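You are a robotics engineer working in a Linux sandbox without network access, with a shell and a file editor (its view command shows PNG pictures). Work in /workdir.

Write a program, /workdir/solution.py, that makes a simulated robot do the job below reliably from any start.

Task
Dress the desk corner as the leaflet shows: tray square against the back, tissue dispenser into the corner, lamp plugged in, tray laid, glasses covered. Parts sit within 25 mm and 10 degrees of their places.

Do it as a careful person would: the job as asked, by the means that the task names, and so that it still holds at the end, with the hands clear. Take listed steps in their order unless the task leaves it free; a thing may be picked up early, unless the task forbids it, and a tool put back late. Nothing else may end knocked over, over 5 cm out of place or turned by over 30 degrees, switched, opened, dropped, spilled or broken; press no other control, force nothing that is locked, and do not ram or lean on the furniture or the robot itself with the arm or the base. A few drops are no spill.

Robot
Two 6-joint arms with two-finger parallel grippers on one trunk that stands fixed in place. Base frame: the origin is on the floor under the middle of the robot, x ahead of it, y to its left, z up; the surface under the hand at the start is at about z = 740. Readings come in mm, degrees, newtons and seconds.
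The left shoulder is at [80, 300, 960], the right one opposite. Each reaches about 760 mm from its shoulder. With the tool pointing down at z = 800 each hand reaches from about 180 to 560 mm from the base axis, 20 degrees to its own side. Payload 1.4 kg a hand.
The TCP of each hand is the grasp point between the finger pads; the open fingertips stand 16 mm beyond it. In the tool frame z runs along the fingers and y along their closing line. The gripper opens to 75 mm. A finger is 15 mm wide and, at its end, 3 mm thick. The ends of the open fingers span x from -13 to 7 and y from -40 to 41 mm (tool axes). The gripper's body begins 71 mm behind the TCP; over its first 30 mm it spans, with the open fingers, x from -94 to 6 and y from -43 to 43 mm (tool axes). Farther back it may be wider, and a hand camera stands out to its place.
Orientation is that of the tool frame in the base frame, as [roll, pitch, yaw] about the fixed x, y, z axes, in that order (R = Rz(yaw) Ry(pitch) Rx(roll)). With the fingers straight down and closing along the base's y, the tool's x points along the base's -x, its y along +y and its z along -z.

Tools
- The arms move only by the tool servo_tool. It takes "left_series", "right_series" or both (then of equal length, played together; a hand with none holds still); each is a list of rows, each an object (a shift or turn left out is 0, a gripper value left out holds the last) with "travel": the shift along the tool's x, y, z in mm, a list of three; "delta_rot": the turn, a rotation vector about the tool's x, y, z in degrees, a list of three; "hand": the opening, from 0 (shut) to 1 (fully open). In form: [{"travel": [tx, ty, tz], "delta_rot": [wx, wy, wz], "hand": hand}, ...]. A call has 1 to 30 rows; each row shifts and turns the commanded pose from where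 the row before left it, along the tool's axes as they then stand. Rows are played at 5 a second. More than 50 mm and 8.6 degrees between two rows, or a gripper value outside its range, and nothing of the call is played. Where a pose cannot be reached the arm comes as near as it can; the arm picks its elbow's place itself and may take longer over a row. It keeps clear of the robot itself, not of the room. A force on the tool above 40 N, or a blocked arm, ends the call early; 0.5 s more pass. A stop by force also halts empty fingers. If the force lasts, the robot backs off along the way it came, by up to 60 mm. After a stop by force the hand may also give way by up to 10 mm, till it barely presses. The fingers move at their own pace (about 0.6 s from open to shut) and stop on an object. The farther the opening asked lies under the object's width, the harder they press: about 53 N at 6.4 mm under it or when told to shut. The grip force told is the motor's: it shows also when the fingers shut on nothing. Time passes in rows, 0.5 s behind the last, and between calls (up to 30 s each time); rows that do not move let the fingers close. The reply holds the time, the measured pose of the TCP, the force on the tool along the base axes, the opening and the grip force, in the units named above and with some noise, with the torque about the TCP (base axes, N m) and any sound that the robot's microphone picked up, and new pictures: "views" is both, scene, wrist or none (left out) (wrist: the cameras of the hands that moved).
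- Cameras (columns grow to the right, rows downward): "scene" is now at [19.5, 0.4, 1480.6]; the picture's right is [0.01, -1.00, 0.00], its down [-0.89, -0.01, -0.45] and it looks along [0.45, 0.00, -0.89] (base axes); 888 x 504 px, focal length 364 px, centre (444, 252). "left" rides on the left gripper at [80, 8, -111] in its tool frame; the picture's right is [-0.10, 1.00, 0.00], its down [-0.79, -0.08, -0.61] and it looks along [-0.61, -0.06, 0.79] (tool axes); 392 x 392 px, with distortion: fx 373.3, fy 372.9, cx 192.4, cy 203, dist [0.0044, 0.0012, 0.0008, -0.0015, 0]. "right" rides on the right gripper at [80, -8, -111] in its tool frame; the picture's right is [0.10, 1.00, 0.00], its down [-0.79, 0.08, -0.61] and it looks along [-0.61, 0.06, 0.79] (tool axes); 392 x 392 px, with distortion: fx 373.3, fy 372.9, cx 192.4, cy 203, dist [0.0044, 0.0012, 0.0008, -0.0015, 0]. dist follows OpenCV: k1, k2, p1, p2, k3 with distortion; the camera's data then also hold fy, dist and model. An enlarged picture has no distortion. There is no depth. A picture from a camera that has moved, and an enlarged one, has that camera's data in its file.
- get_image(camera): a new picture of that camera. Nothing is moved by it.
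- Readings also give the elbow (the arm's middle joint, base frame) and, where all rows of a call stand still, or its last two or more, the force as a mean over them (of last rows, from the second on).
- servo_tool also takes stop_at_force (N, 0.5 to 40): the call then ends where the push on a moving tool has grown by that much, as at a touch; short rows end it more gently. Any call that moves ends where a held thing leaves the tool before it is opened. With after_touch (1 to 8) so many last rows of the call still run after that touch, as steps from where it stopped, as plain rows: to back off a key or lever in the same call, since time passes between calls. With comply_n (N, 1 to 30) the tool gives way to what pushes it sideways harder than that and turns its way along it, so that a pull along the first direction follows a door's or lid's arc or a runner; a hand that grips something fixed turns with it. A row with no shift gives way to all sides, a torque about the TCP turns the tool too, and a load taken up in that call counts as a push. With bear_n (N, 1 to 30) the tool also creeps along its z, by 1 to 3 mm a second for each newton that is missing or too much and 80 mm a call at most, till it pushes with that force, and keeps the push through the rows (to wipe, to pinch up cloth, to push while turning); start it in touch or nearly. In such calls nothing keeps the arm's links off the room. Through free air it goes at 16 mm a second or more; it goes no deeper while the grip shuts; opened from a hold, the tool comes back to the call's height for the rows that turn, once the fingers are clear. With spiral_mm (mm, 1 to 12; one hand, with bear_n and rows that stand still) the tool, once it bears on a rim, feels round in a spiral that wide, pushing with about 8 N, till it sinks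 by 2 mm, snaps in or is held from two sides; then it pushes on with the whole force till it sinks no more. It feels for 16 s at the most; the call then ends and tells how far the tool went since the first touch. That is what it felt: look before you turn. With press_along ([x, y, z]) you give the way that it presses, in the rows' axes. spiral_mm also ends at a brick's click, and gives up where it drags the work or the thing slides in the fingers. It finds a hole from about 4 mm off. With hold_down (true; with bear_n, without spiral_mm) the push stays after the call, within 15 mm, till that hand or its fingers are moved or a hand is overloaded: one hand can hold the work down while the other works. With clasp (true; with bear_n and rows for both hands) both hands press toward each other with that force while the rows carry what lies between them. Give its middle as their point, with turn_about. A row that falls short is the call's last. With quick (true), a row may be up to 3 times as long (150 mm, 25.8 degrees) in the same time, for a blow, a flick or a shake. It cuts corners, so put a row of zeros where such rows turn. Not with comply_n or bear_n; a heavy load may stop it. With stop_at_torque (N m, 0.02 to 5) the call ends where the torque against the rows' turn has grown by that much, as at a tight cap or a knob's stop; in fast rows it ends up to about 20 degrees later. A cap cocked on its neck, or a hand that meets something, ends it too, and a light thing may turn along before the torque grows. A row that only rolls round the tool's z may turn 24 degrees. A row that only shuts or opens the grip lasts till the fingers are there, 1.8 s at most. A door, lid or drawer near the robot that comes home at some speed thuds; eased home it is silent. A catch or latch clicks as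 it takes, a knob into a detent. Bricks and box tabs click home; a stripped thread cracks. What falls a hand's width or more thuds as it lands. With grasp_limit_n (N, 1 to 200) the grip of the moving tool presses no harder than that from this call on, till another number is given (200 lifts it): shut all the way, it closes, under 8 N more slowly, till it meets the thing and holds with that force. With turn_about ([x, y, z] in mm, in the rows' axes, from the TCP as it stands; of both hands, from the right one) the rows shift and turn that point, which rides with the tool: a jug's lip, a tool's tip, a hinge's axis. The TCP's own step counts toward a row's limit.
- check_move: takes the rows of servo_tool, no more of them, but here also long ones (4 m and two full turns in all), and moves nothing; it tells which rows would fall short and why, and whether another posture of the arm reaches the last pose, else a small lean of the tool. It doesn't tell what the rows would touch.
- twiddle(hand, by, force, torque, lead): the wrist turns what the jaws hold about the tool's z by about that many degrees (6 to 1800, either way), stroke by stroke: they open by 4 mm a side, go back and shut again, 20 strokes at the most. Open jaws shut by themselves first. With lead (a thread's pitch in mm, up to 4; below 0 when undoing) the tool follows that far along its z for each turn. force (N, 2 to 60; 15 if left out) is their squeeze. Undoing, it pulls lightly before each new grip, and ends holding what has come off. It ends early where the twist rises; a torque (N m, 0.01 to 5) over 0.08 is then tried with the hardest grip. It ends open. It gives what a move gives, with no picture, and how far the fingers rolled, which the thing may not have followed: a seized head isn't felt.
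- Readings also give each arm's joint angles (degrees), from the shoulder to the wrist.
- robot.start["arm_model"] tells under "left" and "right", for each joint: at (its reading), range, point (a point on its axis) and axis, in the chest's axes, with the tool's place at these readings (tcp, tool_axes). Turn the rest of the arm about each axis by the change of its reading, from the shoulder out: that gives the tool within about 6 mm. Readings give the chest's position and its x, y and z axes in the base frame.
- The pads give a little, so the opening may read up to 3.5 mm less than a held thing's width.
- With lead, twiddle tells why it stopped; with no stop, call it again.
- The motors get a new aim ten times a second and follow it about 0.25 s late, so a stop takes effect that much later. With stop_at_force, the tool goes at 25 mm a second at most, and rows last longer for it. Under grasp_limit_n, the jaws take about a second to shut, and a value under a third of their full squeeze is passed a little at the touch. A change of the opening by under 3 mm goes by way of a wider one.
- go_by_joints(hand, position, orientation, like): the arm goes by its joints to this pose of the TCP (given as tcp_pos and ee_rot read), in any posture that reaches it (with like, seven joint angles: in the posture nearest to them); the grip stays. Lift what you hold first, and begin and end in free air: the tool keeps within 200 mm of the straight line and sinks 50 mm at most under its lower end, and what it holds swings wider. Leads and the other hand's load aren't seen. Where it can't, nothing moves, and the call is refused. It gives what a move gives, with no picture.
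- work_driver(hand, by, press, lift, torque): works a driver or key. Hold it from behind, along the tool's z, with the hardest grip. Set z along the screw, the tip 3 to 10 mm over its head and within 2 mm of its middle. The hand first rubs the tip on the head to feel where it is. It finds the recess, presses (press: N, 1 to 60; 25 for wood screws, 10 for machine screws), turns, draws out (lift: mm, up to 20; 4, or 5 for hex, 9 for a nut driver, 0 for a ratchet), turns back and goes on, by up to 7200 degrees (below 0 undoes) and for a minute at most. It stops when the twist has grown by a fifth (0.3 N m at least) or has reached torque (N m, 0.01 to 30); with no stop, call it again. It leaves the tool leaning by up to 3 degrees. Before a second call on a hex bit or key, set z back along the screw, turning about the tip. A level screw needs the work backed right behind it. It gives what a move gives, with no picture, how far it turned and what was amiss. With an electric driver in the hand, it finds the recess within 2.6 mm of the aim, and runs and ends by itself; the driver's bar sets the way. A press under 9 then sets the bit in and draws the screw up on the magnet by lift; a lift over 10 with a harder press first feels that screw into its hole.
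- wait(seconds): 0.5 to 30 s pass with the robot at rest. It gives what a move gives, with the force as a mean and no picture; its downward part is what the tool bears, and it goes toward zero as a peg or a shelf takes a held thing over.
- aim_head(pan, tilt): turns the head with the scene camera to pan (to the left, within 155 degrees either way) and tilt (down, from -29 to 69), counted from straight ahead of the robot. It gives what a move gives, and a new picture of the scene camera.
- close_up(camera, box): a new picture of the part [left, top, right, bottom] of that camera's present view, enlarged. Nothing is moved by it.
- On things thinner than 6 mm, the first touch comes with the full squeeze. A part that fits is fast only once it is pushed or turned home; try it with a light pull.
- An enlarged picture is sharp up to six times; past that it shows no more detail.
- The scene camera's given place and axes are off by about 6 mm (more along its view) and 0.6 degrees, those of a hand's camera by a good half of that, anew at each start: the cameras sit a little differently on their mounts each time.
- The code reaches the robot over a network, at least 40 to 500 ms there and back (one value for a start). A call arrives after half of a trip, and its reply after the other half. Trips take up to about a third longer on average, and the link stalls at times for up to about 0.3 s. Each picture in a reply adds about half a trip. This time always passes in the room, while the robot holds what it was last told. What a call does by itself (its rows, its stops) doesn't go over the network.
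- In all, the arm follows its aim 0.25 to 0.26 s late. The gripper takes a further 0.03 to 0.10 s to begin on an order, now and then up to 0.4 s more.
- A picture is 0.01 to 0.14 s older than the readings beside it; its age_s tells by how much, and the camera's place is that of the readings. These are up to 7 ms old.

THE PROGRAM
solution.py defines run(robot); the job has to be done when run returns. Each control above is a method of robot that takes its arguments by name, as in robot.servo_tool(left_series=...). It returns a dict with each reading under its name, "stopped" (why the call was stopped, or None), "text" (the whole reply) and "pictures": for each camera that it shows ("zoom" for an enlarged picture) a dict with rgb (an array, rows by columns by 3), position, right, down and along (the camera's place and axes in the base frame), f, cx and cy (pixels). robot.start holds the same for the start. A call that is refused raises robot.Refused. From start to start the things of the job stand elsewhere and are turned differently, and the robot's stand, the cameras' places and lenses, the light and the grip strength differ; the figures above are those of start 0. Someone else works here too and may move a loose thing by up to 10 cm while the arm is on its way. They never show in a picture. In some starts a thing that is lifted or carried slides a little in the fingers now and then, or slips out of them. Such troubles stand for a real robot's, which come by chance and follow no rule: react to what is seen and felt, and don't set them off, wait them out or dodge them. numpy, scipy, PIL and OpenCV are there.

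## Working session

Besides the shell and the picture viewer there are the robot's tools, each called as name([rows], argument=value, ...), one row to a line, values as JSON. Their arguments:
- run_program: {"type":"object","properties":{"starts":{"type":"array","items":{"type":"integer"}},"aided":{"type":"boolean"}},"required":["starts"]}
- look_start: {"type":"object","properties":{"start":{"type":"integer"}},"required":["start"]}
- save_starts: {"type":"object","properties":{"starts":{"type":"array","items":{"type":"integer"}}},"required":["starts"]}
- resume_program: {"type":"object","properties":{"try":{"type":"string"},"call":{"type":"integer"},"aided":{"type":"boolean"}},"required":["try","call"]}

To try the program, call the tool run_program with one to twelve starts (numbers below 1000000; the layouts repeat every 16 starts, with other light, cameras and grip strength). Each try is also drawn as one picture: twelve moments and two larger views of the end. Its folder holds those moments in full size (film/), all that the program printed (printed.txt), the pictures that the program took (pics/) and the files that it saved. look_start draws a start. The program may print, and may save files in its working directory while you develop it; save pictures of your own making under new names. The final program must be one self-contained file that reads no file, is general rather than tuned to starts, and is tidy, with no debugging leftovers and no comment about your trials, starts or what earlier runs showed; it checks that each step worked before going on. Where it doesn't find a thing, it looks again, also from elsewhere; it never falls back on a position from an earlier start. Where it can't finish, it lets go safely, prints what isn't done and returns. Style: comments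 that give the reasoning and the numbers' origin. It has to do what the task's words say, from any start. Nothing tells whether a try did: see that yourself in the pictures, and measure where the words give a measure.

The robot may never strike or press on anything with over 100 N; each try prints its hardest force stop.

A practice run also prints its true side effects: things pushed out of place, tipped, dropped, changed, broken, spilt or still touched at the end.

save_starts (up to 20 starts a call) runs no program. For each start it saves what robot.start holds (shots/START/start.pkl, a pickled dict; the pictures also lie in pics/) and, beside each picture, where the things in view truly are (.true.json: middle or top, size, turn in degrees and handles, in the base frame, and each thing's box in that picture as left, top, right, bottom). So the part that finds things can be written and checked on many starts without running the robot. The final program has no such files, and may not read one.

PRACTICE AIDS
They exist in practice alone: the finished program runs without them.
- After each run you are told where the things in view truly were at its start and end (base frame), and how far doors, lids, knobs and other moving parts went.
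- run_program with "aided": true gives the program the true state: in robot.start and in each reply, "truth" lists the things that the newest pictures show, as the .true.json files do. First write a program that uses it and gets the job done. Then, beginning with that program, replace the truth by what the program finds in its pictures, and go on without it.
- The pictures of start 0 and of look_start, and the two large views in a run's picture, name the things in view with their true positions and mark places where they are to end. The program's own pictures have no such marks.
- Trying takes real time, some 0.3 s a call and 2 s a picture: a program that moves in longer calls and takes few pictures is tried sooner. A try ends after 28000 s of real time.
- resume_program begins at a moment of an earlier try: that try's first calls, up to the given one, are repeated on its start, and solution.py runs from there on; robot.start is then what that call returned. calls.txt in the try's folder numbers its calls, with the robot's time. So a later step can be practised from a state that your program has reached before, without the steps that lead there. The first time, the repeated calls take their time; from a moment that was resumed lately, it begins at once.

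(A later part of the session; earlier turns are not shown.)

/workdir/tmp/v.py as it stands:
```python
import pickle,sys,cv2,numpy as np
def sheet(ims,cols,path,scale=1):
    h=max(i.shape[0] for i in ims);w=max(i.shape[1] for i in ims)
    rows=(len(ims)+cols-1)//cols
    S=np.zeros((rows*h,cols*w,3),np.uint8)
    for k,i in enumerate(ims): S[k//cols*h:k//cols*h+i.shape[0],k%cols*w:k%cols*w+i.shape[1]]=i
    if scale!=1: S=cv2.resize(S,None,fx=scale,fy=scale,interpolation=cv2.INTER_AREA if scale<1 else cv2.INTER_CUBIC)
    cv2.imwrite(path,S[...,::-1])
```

```bash
cd /workdir; cat src/c_things.py; cat tmp/dev.py tmp/x8.py tmp/x9.py tmp/thunt.py tmp/off.py
```

```text
# ---------------------------------------------------------------------------
# The things.  Sizes were measured in calibrated close-ups; each frame stands on the thing's foot.
# ---------------------------------------------------------------------------
DESK_Z = 740.0
DESK_AREA = (-370, 350, -660, 778)  # x and y ranges of the desk top, from the foot of the socket
ROBOT_BODY = box(-300, 162, -430, 430, 600, 860)
HEAD = np.array([20.0, 0, 1480])  # about where the head camera is
OPEN = 75.0
PINCH = np.array([1.0, 0, 8])  # the middle of the fingers' ends, in the tool frame
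LEANS = (-24, -12, 0, 12, 24, 36, 46)  # beyond this the hand camera comes down to the fingertips' height


def disc(r, z):
    return np.vstack([ring(r, z, ANY, 8), ring(r / 2, z, ANY, 4)])


class Grasp:
    """A way to hold a thing: the tool's pose in the thing's frame, and what the fingers do."""

    def __init__(self, point, heading, lean, size, opening, penalty=0.0, final=True, cant=0, skew=0):
        T = hand_pose(*point, heading * DEG, lean * DEG, cant * DEG) @ shift(*-PINCH)
        tips = apply(T, [(x, y, z) for x, z in ((6.5, 15.5), (-12, 8)) for y in (-opening / 2, opening / 2)])
        self.T = shift(0, 0, max(2.5 - tips[:, 2].min(), 0)) @ T  # the fingertips stay off the desk
        # Jaws that come at the thing askew swing it round the grip as they shut.
        self.skew, self.swing = skew, shift(*point) @ turn(2, skew * DEG) @ inv(shift(*point))
        self.size, self.opening = size, opening  # the opening that it holds at, and that it comes with
        self.penalty, self.final = penalty + (lean / 60) ** 2, final  # final: fit for the last move

    def fits(self, width):
        return -6 < width - self.size < 4  # the pads give by up to 3.5 mm


class Thing:
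    """Something on the desk: how it looks, its bulk, and where it is believed to be."""

    period = 2 * math.pi  # the turn after which it looks the same; 0 if it is round
    step, yaws, inset = 4, [0], 0  # a search tries places so far apart, these turns, so far from the desk's edge
    variants = (0,)  # turns that the colours can hardly tell apart
    anchors = PALE, [(0, 0, 0)]  # a telling colour and points of one height that have it, to narrow the search
    enough = 1.3  # so much of it has to show, summed over the pictures, to be sure of it
    mimics = ()  # kinds of things of which a part looks like it
    allowance = 25  # mm that it may be off its place
    squeeze, weight, lifted = 30, 1.0, True  # the grip's force and its weight in newtons; whether it is carried
    # How far it may shift and turn in a grip: ahead, along the closing line, up; then about these.
    play = (3, 0.5, 3, 0.5 * DEG, 4 * DEG, 0.7 * DEG)
    slips = grid((0, 6, 12, 19), range(-27, 28, 9))  # tried where that doesn't fit: mm sunk, degrees swung

    def __init__(self):
        self.T, self.doubt, self.homes = None, 0.0, []  # homes: the poses in which it may belong
        self.lost_at, self.snapped = None, False  # snapped: it was heard to snap into its place
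        self.skin = np.vstack([solid.skin() for solid in self.solids])
        self.reach = norm(self.skin[:, :2]).max()

    def lose(self):
        self.lost_at, self.T = self.T[:3, 3], None

    def solids_at(self, T):
        return [solid.at(T) for solid in self.solids]

    def hulls(self):
        return [solid.hull.at(self.T) for solid in self.solids]

    def guess(self, T, doubt, hulls):
        """It stands flat, so only its place and, unless it is round, its turn are in doubt."""
        return Guess(T, [doubt, doubt, 0.2, 0, 0, doubt / self.reach if self.period else 0], self.outline, hulls)


class Corner(Thing):
    """The back board and the side board; the origin is on the desk under the socket."""

    name, anchors = "desk corner", (PALE, [(-9.5, 0, 84.5)])
    variants = (0, -4 * DEG, 4 * DEG, -8 * DEG, 8 * DEG)
    FACE = shift(-9.5, 0, 84.5) @ turn(1, -90 * DEG)  # on the socket's face, z out of it
    solids = [box(0, 20, -210, 410, 0, 165.4), box(-140, 20, 390, 410, 0, 165.4), box(-9.5, 0, -41.5, 41.5, 43, 126)]
    samples = np.vstack([spots(apply(FACE, ring(20, 0, ANY, 12)[:, :3]), PALE, 1),
                         spots(apply(FACE, ring(34, 0, ANY, 12)[:, :3]), BLACK, 1),
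                         spots(grid([0], (-60, 60), (60, 83, 106)), WOOD, 1)])

    def outline(self, eye):
        h = 165.4
        holes = [placed(shift(12), ring(3.7, 0, DARK, 10))] + [placed(shift(-8, y), ring(2.9, 0, DARK, 10))
                                                               for y in (-9.5, 9.5)]
        E = np.vstack([line((0, -210, h), (0, 390, h), (1, 0, 0), BRIGHT, 40),
                       line((0, -210, 0), (0, 390, 0), (0, 0, 1), DARK, 20),
                       line((0, -210, 0), (0, -210, h), (0, 1, 0), DARK, 14),
                       line((-140, 390, h), (0, 390, h), (0, 1, 0), BRIGHT, 12),
                       line((-140, 390, 0), (0, 390, 0), (0, 1, 0), DARK, 6),
                       placed(self.FACE, np.vstack([ring(25.6, 0, BRIGHT)] + holes)),
                       block((-9.5, -41.1, 43.4), (0, 41.1, 125.6), 1, eye, DARK, norm(eye) / 60)])
        return E[in_sight(eye, E[:, :3], [solid.hull for solid in self.solids], -2)]


class Leaflet(Thing):
    """An A3 sheet that leans back on a stand."""

    name, anchors = "leaflet", (PALE, [(-24, y, 138) for y in (-70, 0, 70)])
    step, yaws, inset = 7, np.arange(-30, 31, 3) * DEG, 120  # it faces the reader
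    FACE = shift(-24, 0, 138) @ turn(1, -58.6 * DEG)
    solids = [Solid(160, 210, -8, 0, T=FACE), box(-20, 97, -210, 210, 0, 135)]
    MARGIN = apply(FACE, rounded(140, 202, 0, 0, ANY, 40)[:, :3])
    samples = np.vstack([spots(MARGIN, PALE, 0.6), spots(MARGIN, WOOD, -0.6),
                         spots(grid([-115], range(-200, 201, 40), [0]), PALE, -0.7),
                         spots(apply(FACE, grid((-140, -115), (-224, 224), [0])), PALE, -0.7)])

    def outline(self, eye):
        return placed(self.FACE, rounded(148.5, 210, 0, 0, BRIGHT, 15))


class Tray(Thing):
    name, period, anchors = "tray", math.pi, (BLACK, [(0, 0, 3)])
    step, yaws, enough = 8, np.arange(0, 180, 4) * DEG, 0.9
    FLOOR = 4.0
    bulk = Solid(133.5, 164, 0, 18, 24)
    solids = ([box(x - 7, x + 7, -156, 156, 0, 18, 6) for x in (-126.5, 126.5)]
              + [box(-126, 126, y - 7, y + 7, 0, 18, 6) for y in (-157, 157)])
    # Too large to lift by one rim, it is slid by it.  From a rim's middle it slews least.
    # The grip is high, on the lip: lower down, the sloping wall would cant the hand.
    squeeze, lifted, play = 25, False, (3, 1, 0.3, 0, 0, 3 * DEG)
    DRAG = 1.3  # its friction on the desk, in newtons
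    grasps = [Grasp(apply(turn(2, side * 90 * DEG), ((129, 159.5)[side % 2], along, 16.5)), side * 90 + heading, lean,
                    11.5, 36, (along / 90) ** 2)
              for side in range(4) for along in (0, -45, 45, -90, 90) for heading in (-90, 90) for lean in LEANS[:-1]]
    samples = np.vstack([spots(rounded(124, 155, 20, 15, ANY, 45), BLACK, 1),
                         spots(rounded(146, 177, 30, 17, ANY, 45), BLACK, -1)])

    def hulls(self):
        return [Solid(125, 156, 0, 1, 24).hull.at(self.T)] + super().hulls()

    def outline(self, eye):
        E = rounded(130, 160.5, 20.5, 14.5, DARK, 12)  # the middle of its round lip
        out = unit(np.cross(E[:, 3:6], eye - E[:, :3]))
        E[:, :3] -= 3.5 * out * np.sign((out * E[:, 6:9]).sum(1))[:, None]
        return E


class Dispenser(Thing):
    name, period, anchors = "tissue dispenser", math.pi, (PALE, [(0, 0, 58)])
    step, yaws, enough = 6, np.arange(0, 180, 5) * DEG, 1.1
    solids = [Solid(114, 54, 0, 58, 3)]
    # Too wide for the jaws, it is held by spreading the fingertips in its slot, above the tissues.
    squeeze, weight, play = 200, 2.0, (3, 1, 2, 1 * DEG, 3 * DEG, 2 * DEG)
    grasps = [Grasp((0, 0, 57.5), heading, lean, 25.6, 0) for heading in (0, 180) for lean in LEANS[:-1]]
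    samples = np.vstack([spots(rounded(106, 46, 0, 58, ANY, 25), PALE, 1),
                         spots(rounded(126, 66, 0, 58, ANY, 25), PALE, -0.6)])

    def outline(self, eye):
        return np.vstack([block((-114, -54, 0), (114, 54, 58), 3.6, eye, BRIGHT, 10), ring(65.5, 58, DARK, ry=18.3)])


class Lamp(Thing):
    """Upright, the pins along x."""

    name, anchors, mimics = "lamp", (PALE, [(0, 0, 62)]), Dispenser
    step, yaws = 3, np.arange(0, 360, 15) * DEG
    variants = (0, -15 * DEG, 15 * DEG)
    solids = [Solid(14, 21, 0, 62, 4), box(-27, -14, -15, 15, 23, 55, 6), box(14, 30, -12, 12, 20, 46)]
    PINS, TIPS = 16.0, np.array([30.0, 0, 30])  # the pins' length, and the point amid their tips
    # Held in line with its pins, so that plugging doesn't twist it in the fingers.
    squeeze, weight, play = 200, 0.5, (2, 0.5, 3, 0.5 * DEG, 0.7 * DEG, 0.5 * DEG)
    slips = grid((0, 6, 12, 19), [0])  # held at its middle it has no cause to swing, nor would that show from behind
    grasps = ([Grasp((0, 0, 42), heading, lean, 42, 62, final=False) for heading in (0, 180) for lean in LEANS[:-1]]
              + [Grasp((0, 0, 32), 0, lean, 42, 62) for lean in (46, 52)])
    LEVEL = Grasp((0, 0, 33), 0, 72, 42, 62)  # for the last push; on the desk there is no room for it
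    samples = np.vstack([spots(grid((-8, 0, 8), (-15, 0, 15), [62]), PALE, 1),
                         spots(grid([-20], (-6, 0, 6), (36, 44)), YELLOW, 1),
                         spots(grid([24], (-14, 0, 14), [62]), PALE, -0.4),
                         spots(ring(52, 31, ANY, 10), PALE, -0.4)])

    def outline(self, eye):
        # The dome is half an ellipsoid: a ball's outline, squeezed.
        middle, half = np.array([-14, 0, 39]), np.array([13, 16.7, 16.7])
        toward = unit((eye - middle) / half)
        ball = ring(1, 1 / norm((eye - middle) / half), ANY, 32)
        side = unit(np.cross(toward, (1, 0, 0.01)))
        axes = np.array([side, np.cross(toward, side), toward]) * half
        dome = edges(middle + ball[:, :3] @ axes, unit(ball[:, 3:6] @ axes), unit(ball[:, 6:9] @ axes), ANY)
        parts = [dome[dome[:, 0] < -14.5]]
        for y, z, r in ((0, 43, 3.1), (-9.5, 23, 2.4), (9.5, 23, 2.4)):
            out = unit(np.cross((1, 0, 0), eye - (22, y, z)))
            parts += [line((17, y, z) + k * r * out, (28, y, z) + k * r * out, -k * out, ANY, 3) for k in (-1, 1)]
        E = np.vstack(parts + [block((-14, -21.25, -0.3), (14, 21.25, 62.4), 5, eye, ANY, 4)])
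        return E[in_sight(eye, E[:, :3], [solid.hull for solid in self.solids[:2]], -3)]


class Bottle(Thing):
    name, period, anchors = "bottle", 0, (BLUE, [(0, 0, 130)])
    solids = [cylinder(25, 0, 102), cylinder(19, 102, 113), cylinder(14, 113, 137)]
    weight = 2.2
    grasps = ([Grasp((0, 0, 82), 0, lean, 49, OPEN) for lean in LEANS + (56,)]
              + [Grasp((0, 0, 128), 0, lean, 27.6, 55, 1.5) for lean in LEANS + (56,)])
    # Samples of round things have x toward the eye.
    samples = np.vstack([spots(disc(10, 137), BLUE, 1), spots(ring(28, 132, ANY, 8), BLUE, -0.5),
                         spots(ring(24.7, 62, ANY, 5, -0.8, 1.6), PALE, 0.3),
                         spots(ring(24.7, 45, ANY, 5, -0.8, 1.6), BLUE, 0.3)])

    def outline(self, eye):
        return np.vstack([arc(13.8, 137, eye, COOL, False), arc(13.8, 122, eye, COOL), arc(22.5, 0, eye, MILKY),
                          flanks(13.8, 123, 13.8, 136, eye, COOL, 3), flanks(24.7, 10, 24.7, 80, eye, MILKY, 10),
                          arc(24.7, 75.5, eye, DARK), arc(24.7, 49.6, eye, BRIGHT), arc(24.7, 40.2, eye, COOL)])


class Remote(Thing):
    """Keys up, x toward the red power key."""

    name, anchors = "remote", (RED, [(77.2, 12, 19), (-36.7, 13.8, 19)])
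    step, yaws = 2.5, np.arange(0, 360, 4) * DEG
    solids = [Solid(88, 21, 0, 19, 4)]
    # Narrow openings and grips near an end get it away from a board; a canted or skewed hand reaches farther.
    # At a skew of 30 degrees the open jaws still clear it by 7 mm.
    squeeze = 200
    grasps = ([Grasp((x, 0, 0), heading, lean, 42, opening, (x / 45) ** 2 + 12 / (opening - 44) + abs(cant) / 3,
                     cant=cant)
               for x in (0, -30, 30, -55, 55, -78, 78) for heading in (0, 180) for lean in LEANS
               for opening, cant in ((62, 0), (52, 0), (48, 0), (48, -5), (48, 5))]
              + [Grasp((x, 0, 0), heading, lean, 42, OPEN, 5 + (x / 45) ** 2 + abs(cant) / 3, cant=cant, skew=skew)
                 for x in (0, -68, 68) for heading in (0, 180) for lean in LEANS[2:6]
                 for cant in (0, -10, 10) for skew in (-30, 30)])
    # Its keys still tell it where it lies black on the black tray.
    samples = np.vstack([spots(grid((-80, -60, -50, 0, 14, 27), (-13, 13), [18]), BLACK, 1),
                         spots(rounded(104, 40, 0, 10, ANY, 30), BLACK, -0.4), spots((14.4, 0, 19), BLACK, -0.5),
                         spots((77.2, 12, 19), RED, 0.5), spots((-36.7, 13.8, 19), RED, 0.3)])

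    def outline(self, eye):
        keys = [placed(shift(x, y), rounded(hx, hy, 0, 19, kind, 4)) for x, y, hx, hy, kind in
                ((14.4, 0, 6.2, 5.8, BRIGHT), (77.2, 12, 4.3, 4.8, WARM), (-36.7, 13.8, 3.8, 3.8, WARM),
                 (-36.7, -4.4, 3.8, 3.8, WARM))]
        return np.vstack([block((-88, -21, 0), (88, 21, 18), 5, eye, DARK, 10)] + keys)


class Tumbler(Thing):
    name, period, anchors, mimics = "tumbler", 0, (GLASS, [(0, 0, 41)]), Bottle
    solids = [cylinder(27, 41, 82), cylinder(25.2, 0, 41)]
    squeeze = 15
    grasps = [Grasp((0, 0, 58), 0, lean, 52, OPEN) for lean in LEANS + (56,)]
    samples = np.vstack([spots(np.vstack([disc(18, z) for z in (2, 41, 80)]), GLASS, 1),
                         spots(grid([0], (-36, 36), (0, 27, 54, 82)), GLASS, -0.6),
                         spots(ring(33, 0, ANY, 4, -1, 2), GLASS, -0.3),
                         spots(ring(36, 82, ANY, 4, math.pi - 1, 2), GLASS, -0.3)])

    def outline(self, eye):
        return np.vstack([arc(26.9, 82, eye, MILKY, False, 16), arc(23.4, 0, eye, MILKY, True, 16),
                          flanks(23.4, 0, 26.9, 82, eye, MILKY, 12)])


class Cover(Thing):
    name, period, anchors = "cover", 0, (PALE, [(0, 0, 17)])
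    solids = [cylinder(30.5, 0, 17)]
    SEAT = 66.5  # its foot's height over that of the glass that it covers
    squeeze, weight, allowance = 5, 0.0, 15  # it is only paper
    # With the hand leaning, the camera looks straight down and the cover hides the glass.
    grasps = [Grasp((0, 0, 0), 0, lean, 60, OPEN, (max(lean, 0) / 24) ** 2) for lean in LEANS]
    samples = np.vstack([spots(disc(26.5, 17), PALE, 1), spots(ring(42, 10, ANY, 12), PALE, -1)])

    def outline(self, eye):
        return np.vstack([ring(23.8, 17, DARK), arc(29.3, 17, eye, MILKY, False, 16), arc(30.3, 0, eye, MILKY, True, 16),
                          flanks(30.3, 1, 30.3, 15, eye, MILKY, 3)])
# ---- dev harness
import pickle as _pk, time as _tm, os as _os, traceback as _tb
np.set_printoptions(linewidth=200,suppress=True,precision=1)
_NAMES={'tray':'guest tray','tissue dispenser':'tissue dispenser','bottle':'mini water bottle','lamp':'plug-in lamp','cover':'glass cover','remote':'television handset','tumbler':'small tumbler'}
_S={'n':0,'truth':[], 'calls':0}
_LOG=open('dev.txt','w')
def dlog(*a): print(*a,file=_LOG,flush=True)
_print=print
def print(*a,**k):
    if 'file' in k: return _print(*a,**k)
    dlog('#%d'%_S['calls'],*a)
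    if not str(a[0]).startswith('DEV'): _print(*a,**k)
class _Spy:
    def __init__(s,r): s._r=r; s.start=r.start; s.Refused=r.Refused
    def __getattr__(s,name):
        f=getattr(s._r,name)
        def g(**k):
            _S['calls']+=1
            r=f(**k)
            if r.get('truth'):
                new=r['truth']; _S['truth']=new+[x for x in _S['truth'] if sum(y['name']==x['name'] for y in new)<(2 if x['name'] in('mini water bottle','glass cover','small tumbler') else 1) and not any(y['name']==x['name'] and norm(np.array(y['centre'])-x['centre'])<30 for y in new)]
            _S['reply']=r
            odd=[l for l in r.get('text','').splitlines() if not l.startswith(('left_','right_','chest','head','time','taken','left joints allow','right joints allow','truth'))]
            if (odd and name!='close_up') or r.get('stopped'): dlog('#%d'%_S['calls'],'REPLY',name,'|'.join(odd)[:300])
            return r
        return g
def _terr(t):
    tr=[x for x in _S['truth'] if x['name']==_NAMES.get(t.name)]
    if not tr or t.T is None: return ''
    mid=apply(t.T,(1.6 if t.name=='lamp' else 0,0,(t.skin[:,2].max())/2))
    x=min(tr,key=lambda x:norm(np.array(x['centre'])-mid))
    s='(%.0f,%.0f,%.0f'%tuple(mid-x['centre'])
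    if t.period: s+=',%.0fd'%(wrap(yaw_of(t.T)-(x['yaw']+(0 if t.name.startswith('tis') else 90))*DEG,t.period)/DEG)
    return s+(' tilt%d'%x['tilt'] if x.get('tilt') else '')+')'
def _draw(v,desk,things,k=1):
    im=cv2.resize(v.rgb,None,fx=k,fy=k,interpolation=cv2.INTER_CUBIC)
    for t in things:
        if t.T is None: continue
        for u in (v.project(t.guess(t.T,1,desk.hulls(t)).edges_in(v)[:,:3])+.5)*k-.5: cv2.circle(im,(int(u[0]*16),int(u[1]*16)),16,(255,0,0),-1,cv2.LINE_AA,4)
    return im
def _state(desk): return [(t.name,None if t.T is None else t.T.copy(),t.doubt) for t in [desk.corner,desk.leaflet]+desk.loose]
def _armstate(arm,desk): return dict({k:getattr(arm,k) for k in('side','errors','covariance','hold','first_hold','q','mount','reading','width','aim','load')},held=desk.loose.index(arm.held) if arm.held else None,grasp=arm.held.grasps.index(arm.grasp) if arm.held and arm.grasp in arm.held.grasps else None)
_g=Desk.glance
def _glance(self,arm,*a,**k):
    n=_S['n']=_S['n']+1; before=_state(self); ab=_armstate(arm,self); T0=arm.T; self.last_hand=None
    view,S=_g(self,arm,*a,**k); h=self.last_hand; d=twist_of(inv(T0)@arm.T)
    _pk.dump(dict(pic=_S['reply'].get('pictures',{}).get(arm.side),reply={k:v for k,v in _S['reply'].items() if k not in('pictures','truth')},state=before,after=_state(self),arm=ab,truth=_S['truth'],wood=dict(self.wood)),open('g%03d.pkl'%n,'wb'))
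    cv2.imwrite('g%03d.jpg'%n,_draw(view,self,self.known(),1.5)[...,::-1])
    dlog('#%d'%_S['calls'],'g%03d'%n,arm.side[0],arm.T[:3,3].round(),'d',d[:3],d[3:]/DEG,'n%d sh%.2f u%.1f'%(h.seen,h.share,norm(h.u)) if h else '',*['%s%s:%.1f/%.1f/%.1f%s'%('*' if t is arm.held else '',t.name[:3],s.colour,s.guess.share,s.visible,_terr(t) if s.stays else 'X'+_terr(t)) for t,s in S.items() if s.visible>.3 or s.guess.seen>12 or t is arm.held])
    return view,S
Desk.glance=_glance
_sm=Desk.seek
def _seek(self,views,things,doubt):
    t0=_tm.process_time(); r=_sm(self,views,things,doubt)
    if things: dlog('#%d'%_S['calls'],'seek %d %.1fs'%(len(views),_tm.process_time()-t0),*['%s%s%s'%(t.name[:3],'?' if t in r else '!',(_terr(t) or str(t.T[:2,3].round())).replace(' tilt90','')) for t in things if t.T is not None])
    return r
Desk.seek=_seek
_snd=Arm.send
_MOV=[]
def _send(self,poses,*a,**k):
    q0,c0=self.q,joints_for(self.side,self.aim)[0]
    try: return _snd(self,poses,*a,**k)
    finally: _MOV.append(dict(n=_S['calls'],side=self.side,q0=q0,c0=c0,c=joints_for(self.side,poses)[0],q=self.q,held=self.held and self.held.name,k=k))
Arm.send=_send
_s=Desk.survey
def _survey(self,*a,**k):
    n=_S['n']=_S['n']+1; before=_state(self); tr=[]; oc=self.robot.close_up
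    def cu(**k):
        r=oc(**k); tr.extend(r.get('truth') or []); return r
    self.robot.__dict__['close_up']=cu
    try: view=_s(self,*a,**k)
    finally: del self.robot.__dict__['close_up']
    _S['truth']=tr
    _pk.dump(dict(rgb=view.rgb,f=view.f,centre=view.centre,T=view.T,state=before,after=_state(self),truth=tr,wood=dict(self.wood)),open('s%03d.pkl'%n,'wb'))
    cv2.imwrite('s%03d.jpg'%n,_draw(view,self,self.known())[100:850,100:1676,::-1])
    dlog('#%d'%_S['calls'],'s%03d'%n,*['%s%s'%(t.name[:3],'MISSING' if t.T is None else _terr(t) or '-') for t in self.loose])
    return view
Desk.survey=_survey
if 'run' in globals():
    _run=run
    def run(robot):
        t=_tm.process_time()
        try: _run(_Spy(robot))
        except Exception: print(_tb.format_exc()[-1500:])
        _pk.dump(_MOV,open('mov.pkl','wb')); print('calls',_S['calls'],'cpu %.0f'%(_tm.process_time()-t))
# hand-only start-up test
_sc=Desk.spot_corner
def _spot(self,arm):
    n=_S['n']=_S['n']+1; before=_state(self); ab=_armstate(arm,self)
    _sc(self,arm)
    _pk.dump(dict(pic=_S['reply']['pictures'][arm.side],reply={k:v for k,v in _S['reply'].items() if k not in('pictures','truth')},state=before,after=_state(self),arm=ab,truth=_S['truth'],wood={}),open('g%03d.pkl'%n,'wb'))
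    v=View(_S['reply']['pictures'][arm.side]); v.T=arm.T@arm.mount
    cv2.imwrite('g%03d.jpg'%n,_draw(v,self,self.known(),1.5)[...,::-1])
    dlog('#%d'%_S['calls'],'g%03d'%n,'spot',arm.side,None if self.corner.T is None else (self.corner.T[:3,3],yaw_of(self.corner.T)/DEG))
Desk.spot_corner=_spot
Desk.find_corner=lambda self: None
def _stop(self,step):
    _print('corner',self.desk.corner.T[:3,3],round(yaw_of(self.desk.corner.T)/DEG,1),'missing',[t.name for t in self.desk.missing()],'leaflet',self.desk.leaflet.T is not None and (inv(self.desk.corner.T)@self.desk.leaflet.T)[:2,3].round(),*[t.name[:3]+_terr(t).replace(' tilt90','') for t in self.desk.loose])
    self.finished=True; self.steps=[]
Job.work_on=_stop
from off import *
import re
src=open('/workdir/tmp/dev.py').read()
exec(src[src.index('_NAMES='):src.index('_LOG=')]); exec(src[src.index('def _terr'):src.index('def _draw')])
def replay(run,first=9,verbose=True):
    fs=sorted(glob.glob(rundir(run)+'/g*.pkl')); views=[]; truth=[]; D=None
    for f in fs[first-1:]:
        n=int(f[-7:-4]); d,a,G=load_g(run,n)
        if D is None: D=mkdesk(G['state']); D.wood={}; want=D.loose
        if d.leaflet.T is not None: D.leaflet.T=d.leaflet.T
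        for x in G['truth']:
            if not any(y['name']==x['name'] and norm(np.array(y['centre'])-x['centre'])<30 for y in truth): truth.append(x)
        _S['truth']=truth
        v,_=D.glance(a); v.doubt=np.array([2,2,2,.3*DEG,.3*DEG,.3*DEG]); views.append(v)
        t0=time.process_time(); r=D.seek(views,want,5); old,want=want,r
        if verbose or f==fs[-1]: print(n,'%.1fs'%(time.process_time()-t0),*['%s%s%s'%(t.name[:3],'?' if t in r else '!',_terr(t).replace(' tilt90','')) for t in old if t.T is not None])
    return D,views
if __name__=='__main__':
    for r in sys.argv[1:]: print(r); replay(r)
import sys,pickle,time,glob;sys.path.insert(0,'/workdir/tmp')
from v import *
exec(''.join(open(f).read() for f in sorted(glob.glob('/workdir/src/[a-z]_*.py'))))
np.set_printoptions(linewidth=200,suppress=True,precision=1)
def rundir(r): return glob.glob('/workdir/runs/%03d_*'%r)[0] if isinstance(r,int) else '/workdir/runs/'+r
class FakeRobot:
    def __init__(s,pic=None): s.pic=pic
    def get_image(s,camera): return {'pictures':{camera:s.pic}}
def mkdesk(state,wood={}):
    d=Desk(None)
    for t,(n,T,doubt) in zip([d.corner,d.leaflet]+d.loose,state): t.T,t.doubt=T,doubt
    d.wood=dict(wood); return d
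def mkarm(side,robot=None):
    class R: start={side+'_tcp_pos':[300,300*SIDES[side],1030],side+'_ee_rot':[180,0,180],side+'_grip_width':75}
    a=Arm(R,side); a.robot=robot; return a
def load_g(r,n,key='state'):
    G=pickle.load(open(rundir(r)+'/g%03d.pkl'%n,'rb')); d=mkdesk(G[key],G['wood']); a=mkarm(G['arm']['side'],FakeRobot(G['pic']))
    a.__dict__.update(G['arm'])
    if a.first_hold is None: a.first_hold=a.hold
    def send(*x,**k):
        if 'reply' in G: a.read(G['reply'])
        return {'pictures':{a.side:G['pic']}}
    a.send=send
    if a.held is not None: a.held=d.loose[a.held]; a.grasp=a.held.grasps[a.grasp] if a.grasp<len(a.held.grasps) else a.held.grasps[0]
    return d,a,G
def load_s(r,n,key='state'):
    G=pickle.load(open(rundir(r)+'/s%03d.pkl'%n,'rb')); d=mkdesk(G[key],G['wood']); T=G['T']
    v=View(dict(rgb=G['rgb'],f=G['f'],cx=G['centre'][0]+.5,cy=G['centre'][1]+.5,position=T[:3,3],right=T[:3,0],down=T[:3,1],along=T[:3,2])); v.wood=G['wood']['scene']; d.scene_pose=T
    return d,v,G
def draw(v,desk,things,k=1,samples=False):
    im=cv2.resize(v.rgb,None,fx=k,fy=k,interpolation=cv2.INTER_CUBIC)
    for t in things:
        if t.T is None: continue
        for u in (v.project(t.guess(t.T,1,desk.hulls(t)).edges_in(v)[:,:3])+.5)*k-.5: cv2.circle(im,(int(u[0]*16),int(u[1]*16)),16,(255,0,0),-1,cv2.LINE_AA,4)
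        if samples:
            for u,s in zip((v.project(apply(facing(v,t,t.T[None])[0],t.samples[:,:3]))+.5)*k-.5,t.samples): cv2.circle(im,(int(u[0]*16),int(u[1]*16)),24,(0,255,0) if s[4]>0 else (0,0,255),-1,cv2.LINE_AA,4)
    return im
```

```bash
cd /workdir; sed -n 268,300p src/f_desk.py; sed -n 1,16p src/b_vision.py; cut -c1-220 runs/049_start14/dev.txt | tail -70
```

```text
    def look_at_load(self, view, arm):
        """See how the held thing lies in the fingers: as before, as it was taken, or else sunk or swung between the pads."""
        thing, tool = arm.held, arm.T
        pinch = standing(*apply(tool, PINCH), heading_of(tool))

        def slipped(sunk, swung):
            return pinch @ shift(0, 0, -sunk) @ turn(1, swung * DEG) @ inv(pinch) @ thing.T

        def fitted(T, reaches):
            axes, point = (inv(T) @ pinch)[:3, :3], (inv(T) @ pinch)[:3, 3]
            rates = np.block([[axes, np.cross(point, axes.T).T], [np.zeros((3, 3)), axes]])
            guess = Guess(T, rates * thing.play, thing.outline, self.hulls(thing))
            fit_outlines([view], [Guess(view.T, np.zeros(6))], [guess], reaches)
            return guess

        def merit(guess):
            return guess.share - 0.01 * norm(apply(guess.T, thing.skin) - apply(thing.T, thing.skin)).mean() ** 0.5

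        narrow, wide = (7, 4, 3, 2.5), (20, 13, 8, 4, 3, 2.5)
        as_taken = tool @ arm.first_hold if thing.lifted else thing.T
        guess = max(fitted(thing.T, narrow), fitted(thing.T, wide), fitted(as_taken, narrow), key=merit)
        if guess.share < 0.92 and thing.lifted:
            slid = max((fitted(slipped(*slip), wide) for slip in thing.slips), key=merit)
            # Among so many tries one fits a little better by chance; a real slide halves the misfit.
            if 1.05 - slid.share < 0.5 * (1.05 - guess.share):
                guess = slid
        if guess.share > 0.5:
            arm.hold, thing.T = arm.hold @ inv(thing.T) @ guess.T, guess.T
        return Sighting([view], thing, guess)


# ---------------------------------------------------------------------------
# Pictures
# ---------------------------------------------------------------------------
# Colours are log ratios to the desk's wood, which takes out the light and the colour cast: ranges
# of brightness, warmth (red over blue) and greenness, set about midway between the materials.
BLACK, PALE, YELLOW, BLUE, GLASS, RED, WOOD = range(7)
COLOUR_RANGES = np.array([[(-9, -0.42), (-0.45, -0.12), (-0.2, 0.2)],
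                          [(0.22, 9), (-0.40, -0.02), (-0.1, 0.1)],
                          [(0.0, 9), (0.05, 0.45), (0.02, 0.3)],
                          [(-9, 9), (-9, -0.60), (-0.3, 0.3)],
                          [(-0.35, 0.35), (-0.40, -0.12), (-0.04, 0.12)],
                          [(-9, 9), (0.25, 9), (-9, -0.12)],
                          [(-0.6, 0.3), (-0.10, 0.10), (-0.06, 0.06)]], np.float32)
COLOUR_SOFTNESS = np.array([0.1, 0.04, 0.025], np.float32)
#69 g023 r [ 342. -404. 1008.] d [-0.3 -0.2 -0. ] [ 0.  0. -0.] n13 sh0.86 u0.3 des:0.0/0.9/0.0
#69 seek 15 6.6s lea?[ 677. -391.]
#71 g024 r [ 210. -561. 1010.] d [-0. -0. -0.] [0.  0.  0.1] n18 sh0.34 u0.3 des:0.0/0.3/0.0X
#71 seek 16 6.2s lea?[ 677. -391.]
#73 g025 r [ 237. -449.  951.] d [0. 0. 0.] [-0.  0.  0.] n12 sh0.90 u0.4
#73 seek 17 7.7s lea?[ 677. -391.]
#75 g026 r [ 291. -491.  949.] d [ 0.8 -0.8  0.1] [0.2 0.  0.1] n182 sh0.86 u0.9 des:0.7/0.9/1.0
#75 seek 18 9.0s lea?[ 677. -391.]
#78 g027 r [ 342. -403. 1012.] d [ 0.1  0.  -0. ] [-0.  0.  0.] 
#78 seek 19 14.6s lea?[ 677. -391.]
#80 g028 r [ 292. -300.  951.] d [ 0.1 -0.1  0. ] [-0. -0.  0.] n6 sh0.81 u0.4
#80 seek 20 15.3s lea?[ 677. -391.]
#82 g029 r [ 344. -197. 1011.] d [ 0.2 -0.1 -0.1] [0. 0. 0.] n22 sh0.93 u0.2 des:0.0/0.9/0.0
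#82 seek 21 17.5s lea?[ 677. -391.]
#84 g030 r [ 291. -108. 1011.] d [0.2 0.  0. ] [0.1 0.  0. ] n141 sh0.99 u0.3 des:0.5/1.0/0.8
#84 seek 22 18.7s lea?[ 677. -391.]
#86 g031 r [ 275. -379. 1011.] d [0.4 0.8 0.2] [-0.1  0.2 -0.1] n49 sh0.91 u1.2 des:1.0/0.9/0.3
#86 seek 23 20.3s lea?[ 677. -391.]
#88 g032 r [ 175. -499. 1011.] d [-0.1  0.1  0.1] [0.  0.1 0. ] n17 sh0.55 u0.8 des:0.0/0.6/0.0X
#88 seek 24 16.0s lea?[ 677. -391.]
#93 g033 l [289. 301. 950.] d [ 0.5  1.1 -0.3] [0. 0. 0.] n153 sh0.93 u0.6 des:-0.4/0.9/0.9
#93 seek 1 1.2s tra?(16,-8,-0,1d) tis?(10,4,0,-1d) tum?(11,-7,0) tum?(2,25,0)
#95 g034 l [ 324. -161.  950.] d [-0.  -0.  -0.1] [ 0. -0.  0.] n63 sh0.44 u0.9 tum:0.9/0.9/0.3(11,-7,0) tum:1.0/1.0/0.5(11,-2,0)
#95 seek 2 1.9s tra?(16,-8,-0,1d) tis?(10,4,0,-1d) lam?(403,-983,-0,-135d) cov?(9,3,1) tum?(11,-2,0) tum?(135,71,-0)
#97 g035 l [175. 500. 952.] d [-0.4 -0.3  0.2] [0.  0.1 0. ] n21 sh1.00 u0.2 tis:1.0/1.0/0.1(10,4,0,-1d)
#97 seek 3 2.4s tra?(16,-8,-0,1d) tis?(10,4,0,-1d) lam?(403,-983,-0,-135d) cov?(9,3,1) rem?(17,5,0,-0d) tum?(11,-2,0) tum?(135,71,-0)
#99 g036 l [209.  43. 950.] d [-0.1 -1.6 -0.7] [ 0.  -0.2  0.2] n293 sh0.65 u0.9 des:0.5/0.9/0.3 tra:1.0/1.0/0.4(12,-1,-0,1d) lam:1.0/0.3/0.5X(403,-983,-0,-135d tilt90) cov:0.8/0.3/1.0X(9,3,1) tum:0.7/0.7/1.0(12,-5,0) tu
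#99 seek 4 5.0s tra!(14,-6,-0,0d) tis?(10,4,0,-1d) lam?(400,-977,0,-129d) cov!(9,0,1) rem?(17,5,0,-0d) tum?(9,0,0) tum?(135,69,-0)
#101 g037 l [238. 448. 947.] d [-0.6  0.6  0.9] [ 0.3 -0.1  0.1] n405 sh0.81 u1.1 des:0.1/0.9/1.0 tra:0.9/0.9/0.6(9,5,-0,0d) tis:1.0/1.0/0.6(11,2,0,-1d) lam:0.4/0.4/0.5X(400,-977,0,-129d tilt90) tum:0.7/0.7/0.9(12,-6,0) 
#101 seek 5 5.3s tis?(10,4,0,-1d) lam?(395,-968,0,-134d) rem?(17,5,0,-0d) tum?(9,0,0) tum?(135,69,-0)
#106 g038 r [ 343. -401.  949.] d [ 0.1 -0.1  0.1] [-0. -0.  0.] n73 sh0.44 u0.6 lam:-0.3/0.5/0.3X(395,-968,0,-134d tilt90) tum:0.7/0.4/0.8X(135,69,-0)
#106 seek 6 6.3s tis?(10,4,0,-1d) bot!(12,-6,0) lam?(402,-975,0,-129d) rem?(17,5,0,-0d) tum?(9,0,0) tum?(11,-3,0)
#109 g039 r [ 502. -139. 1008.] d [-0.3 -0.6  1.4] [0.1 0.3 0.7] n241 sh0.73 u3.0 des:-0.0/0.5/0.9X tra:1.0/0.6/0.4(9,3,-0,0d) tis:0.8/0.9/0.9(12,4,0,-1d)
#109 seek 7 6.8s tis!(11,4,0,-1d) lam?(402,-975,0,-129d) rem?(17,5,0,-0d) tum?(9,0,0) tum?(11,-3,0)
#111 g040 r [ 341. -403.  951.] d [-0.8  1.1  0.1] [-0.5  0.2  0. ] n173 sh0.93 u2.3 des:0.9/0.8/0.3 tra:0.9/1.0/0.3(11,1,-0,0d) bot:1.0/0.9/0.3(10,-2,0) tum:1.0/1.0/1.0(11,-1,0)
#111 seek 8 5.4s lam?(402,-975,0,-129d) rem?(17,5,0,-0d) tum?(9,-1,0) tum?(11,-3,0)
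#113 g041 r [ 173. -500.  951.] d [ 0.3  0.9 -0. ] [-0.2 -0.1 -0.1] n349 sh0.90 u1.2 des:0.5/0.9/0.9 tra:0.9/0.6/0.4(11,1,-0,0d) bot:0.9/1.0/0.1(10,-2,0) cov:1.0/0.9/1.0(11,-2,1) tum:1.0/1.0/1.0(11,-1,0) tum:0.9/1.0/0.8(
#113 seek 9 5.5s lam?(402,-975,0,-129d) cov!(10,-2,1) rem?(17,5,0,-0d) tum?(10,-2,0) tum?(11,-3,0)
#115 g042 r [ 434. -437.  950.] d [ 0.  -1.4  0.1] [-0.  -0.   0.1] n56 sh0.57 u1.0 bot:1.0/0.9/0.7(11,-2,1) lam:0.3/0.2/0.5X(402,-975,0,-129d tilt90)
#115 seek 10 4.9s bot!(12,-5,0) lam?(403,-985,0,65d) rem?(17,5,0,-0d) tum!(10,-2,0) tum!(11,-3,0)
#120 g043 l [366. 559. 954.] d [-0.4  0.2 -0.8] [-0.1 -0.1 -0. ] n93 sh0.92 u0.7 rem:1.0/0.9/1.0(15,1,0,-0d)
#120 seek 11 5.0s lam?(403,-985,0,65d) rem!(16,3,0,-0d)
#125 g044 r [ 420. -602.  950.] d [ 0.1  0.2 -0.3] [-0.1  0.   0. ] n23 sh0.67 u0.3 lam:-0.1/0.7/0.8X(403,-985,0,65d tilt90)
#125 seek 12 2.9s
#130 g045 l [ 209.  559. 1010.] d [ 0.2  0.4 -0.4] [-0.1 -0.3 -0.2] n83 sh1.00 u1.2 rem:1.0/1.0/0.8(17,3,0,-0d)
#130 seek 13 3.0s
#132 g046 l [ 359.  303. 1007.] d [ 0.2 -0.1  0.8] [-0.1 -0.   0.3] n122 sh0.89 u1.2 des:0.0/0.3/0.0X tis:1.0/1.0/0.3(14,3,0,-1d) rem:1.0/1.0/0.7(15,3,0,-0d)
#132 seek 14 3.2s
#134 g047 l [290. 301. 950.] d [ 0.4 -0.4  0. ] [-0.2  0.1  0.3] n37 sh0.92 u1.3 tis:1.0/1.0/0.1(14,3,0,-1d) rem:1.0/0.9/0.2(15,3,0,-0d)
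#134 seek 15 4.8s
#137 g048 l [559. 482. 953.] d [ 0.9 -0.1  0.5] [ 0.1  0.1 -0.2] n215 sh0.70 u1.0 des:-0.3/0.7/0.9 bot:-0.4/0.7/0.8(15,-3,0) rem:1.0/0.6/0.2X(15,3,0,-0d)
#137 seek 16 4.0s
#140 g049 l [ 208.   42. 1010.] d [ 0.2  0.9 -0.4] [-0.2 -0.4  0.3] n94 sh0.88 u2.0 tra:0.9/0.8/0.5(12,1,-0,0d) tis:0.2/0.9/0.3(14,3,0,-1d)
#140 seek 17 4.1s
#143 g050 l [ 531.  303. 1009.] d [ 0.   0.4 -0.4] [ 0.1  0.  -0.1] n536 sh0.68 u0.5 des:-0.3/0.7/1.0X tra:0.5/0.8/0.5(6,9,-0,0d) tis:0.9/0.7/0.2X(14,3,0,-1d) bot:-0.4/0.9/0.3(11,-2,1) bot:-0.1/0.8/0.9(14,-4,1) cov:0.5/0
#143 seek 18 7.1s
#146 g051 l [501. 461. 952.] d [-0.   0.1  0.4] [-0.1 -0.   0. ] 
#146 seek 19 6.5s
#149 g052 l [262. -45. 949.] d [-0.3  1.4 -0.5] [-0.6 -0.4 -0.2] n437 sh0.68 u3.1 tra:1.0/0.6/0.2X(6,9,-0,0d) bot:0.1/0.9/1.0(11,-2,0) bot:0.1/0.9/1.0(13,-4,1) cov:0.9/0.4/1.0X(11,-2,1) cov:1.0/0.5/1.0(10,2,1) tum:0.6/0.
#149 seek 20 7.0s
#155 g053 r [ 174. -500. 1010.] d [-0.  -1.8  0.2] [ 0.3 -0.1  0.1] n75 sh0.87 u2.1 bot:0.6/0.5/0.0X(11,-2,0) tum:1.0/1.0/1.0(14,-8,0)
#155 seek 21 6.5s
#158 g054 r [ 530. -302.  949.] d [-0.2  0.4  0.5] [0.1 0.2 0.2] n235 sh0.77 u1.4 des:-0.3/0.7/1.0 tra:0.9/0.7/0.4(5,0,-0,-0d) tis:0.6/1.0/0.8(13,2,-0,-1d) tum:1.0/1.0/0.2(11,-0,0)
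#158 seek 22 7.1s
#161 g055 r [ 530. -300.  947.] d [-0.5 -0.5  1.2] [ 0.2 -0.1  0.1] n137 sh0.96 u0.9 bot:0.0/1.0/0.2(11,-2,0) bot:0.6/0.9/1.0(12,-4,1)
#161 seek 23 9.9s
#164 g056 r [209. -39. 952.] d [-0.5  1.3  0.4] [0.1 0.1 0.4] n177 sh0.95 u2.1 des:0.0/0.9/0.0 tra:0.9/1.0/0.4(7,-0,-0,-1d) tis:0.7/0.9/0.8(11,2,-0,-1d) rem:-0.1/1.0/0.2(15,3,0,-0d)
#164 seek 24 9.2s
#164 The desk corner is dressed.
#164 calls 164 cpu 330
```

```bash
cd /workdir; cut -c1-200 runs/049_start14/dev.txt | head -38; cat tmp/sh.py; python3 tmp/sh.py 049_start14 33-56 x0.45
```

```text
#21 g001 spot left (array([508.8, -58.5, 740. ]), np.float64(-0.6593727938396622))
#22 g002 l [344. 198. 960.] d [-5.9  1.4 -8.4] [-0.7 -3.8 -0.7] n121 sh0.97 u1.9 des:0.8/1.0/0.7
#24 g003 l [310.  89. 949.] d [ 4.2 -0.4 -2. ] [ 0.  -0.1  0.1] n164 sh0.98 u1.3 des:0.4/1.0/1.0
#26 g004 l [ 372.  187. 1011.] d [-1.1  0.9 -1.2] [ 0.3 -0.   0. ] n163 sh0.95 u1.4 des:-0.3/1.0/1.0
#28 g005 l [ 225.   14. 1006.] d [ 0.9 -1.7  0.6] [0.  0.1 0.1] n154 sh0.96 u1.0 des:1.0/1.0/1.0
#28 DEV corner [521.1 -63.4 740. ] -0.03796606035575607 [ 11.6 -10.4   0.6]
#34 g006 r [ 382. -187.  963.] d [-16.5  -5.   -4.9] [ 0.2 -4.6  0.1] n148 sh0.98 u2.3 des:1.0/1.0/1.0
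#36 g007 r [ 313.  -87. 1008.] d [ 1.   1.7 -0.7] [ 0.2 -0.3  0.2] n158 sh0.98 u1.2 des:1.0/1.0/1.0
#38 g008 r [ 369. -186. 1010.] d [-0.3  0.7  0.4] [0.2 0.7 0.2] n127 sh0.89 u1.9 des:0.9/0.9/0.7
#38 DEV corner [521.7 -62.3 740. ] -0.0893005350350482 [ 0.6  1.6 -0.1]
#40 g009 r [ 340. -402.  950.] d [ 0.1 -0.1  0. ] [ 0. -0. -0.] n16 sh0.72 u0.4 des:0.0/0.7/0.0
#40 seek 1 0.3s lea?[ 674. -390.]
#42 g010 r [ 359. -302.  949.] d [-0.  0.  0.] [ 0. -0.  0.] n19 sh0.80 u0.6 des:0.0/0.8/0.0
#42 seek 2 0.6s lea?[ 675. -388.]
#44 g011 r [ 341. -405. 1009.] d [ 0.5 -0.8  0. ] [0.1 0.1 0.1] n41 sh0.76 u0.7 des:0.0/0.8/0.0
#44 seek 3 1.3s lea?[ 675. -390.]
#46 g012 r [ 289. -494.  951.] d [0.  0.  0.1] [ 0. -0. -0.] 
#46 seek 4 2.4s lea?[ 674. -389.]
#48 g013 r [ 360. -301. 1013.] d [-0. -0.  0.] [0.  0.1 0. ] 
#48 seek 5 2.3s lea?[ 675. -388.]
#50 g014 r [ 361. -299. 1009.] d [-0.8 -0.1  0.5] [0.2 0.  0.3] n43 sh0.87 u1.4 des:1.0/0.9/0.2
#50 seek 6 2.6s lea?[ 676. -391.]
#52 g015 r [ 343. -197. 1012.] d [-0.1  0.4 -0. ] [-0.1  0.   0.1] n29 sh0.92 u0.7 des:0.0/0.9/0.0
#52 seek 7 2.6s lea?[ 676. -392.]
#54 g016 r [ 360. -299. 1011.] d [-0.5  0.  -0.2] [-0.2 -0.1  0.1] n163 sh0.99 u0.6 des:0.8/1.0/1.0
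#54 seek 8 3.3s lea?[ 676. -392.]
#56 g017 r [ 236. -448. 1011.] d [0. 0. 0.] [ 0.  0. -0.] n16 sh0.89 u0.2 des:0.0/0.9/0.0
#56 seek 9 5.6s lea?[ 676. -392.]
#58 g018 r [ 360. -298.  951.] d [0. 0. 0.] [ 0. -0. -0.] n8 sh0.88 u0.3
#58 seek 10 6.4s lea?[ 676. -391.]
#60 g019 r [ 290. -493. 1010.] d [ 0.1 -0.1 -0.1] [-0.2 -0.   0. ] n44 sh0.78 u0.6 des:0.9/0.8/0.3
#60 seek 11 5.7s lea?[ 676. -391.]
#62 g020 r [ 344. -402.  952.] d [ 0.3 -0.6  0.3] [0.1 0.1 0.1] n27 sh0.72 u1.1 des:0.0/0.7/0.0
#62 seek 12 6.9s lea?[ 676. -391.]
#64 g021 r [ 342. -403. 1009.] d [ 1.3  0.4 -0.5] [ 0.  -0.   0.1] n171 sh0.85 u0.6 des:0.5/0.8/1.0
#64 seek 13 8.0s lea?[ 677. -390.]
#67 g022 r [ 277. -221. 1013.] d [ 0.1  0.2 -0.2] [-0.1  0.1  0.1] n33 sh0.94 u0.7 des:1.0/0.9/0.1
#67 seek 14 7.6s lea?[ 677. -390.]
import sys,glob;sys.path.insert(0,'/workdir/tmp')
from v import *
d=glob.glob('/workdir/runs/%03d_*'%int(sys.argv[1]))[0] if sys.argv[1].isdigit() else '/workdir/runs/'+sys.argv[1]
ims=[]
for a in sys.argv[2:]:
    if a.startswith('x'): continue
    lo,_,hi=a.partition('-')
    for n in range(int(lo),int(hi or lo)+1):
        for f in glob.glob(d+'/[gs]%03d.jpg'%n):
            if hi and '/s' in f[-9:]: continue
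            im=cv2.imread(f)[...,::-1].copy(); cv2.putText(im,str(n),(5,25),0,.9,(255,255,0),2); ims.append(im)
sc=[float(a[1:]) for a in sys.argv if a.startswith('x')]
big=ims[0].shape[1]>1000
sheet(ims,min(len(ims),1 if big else 4 if len(ims)>6 else 3),'/workdir/tmp/a.png',sc[0] if sc else 1 if big else .75)
```

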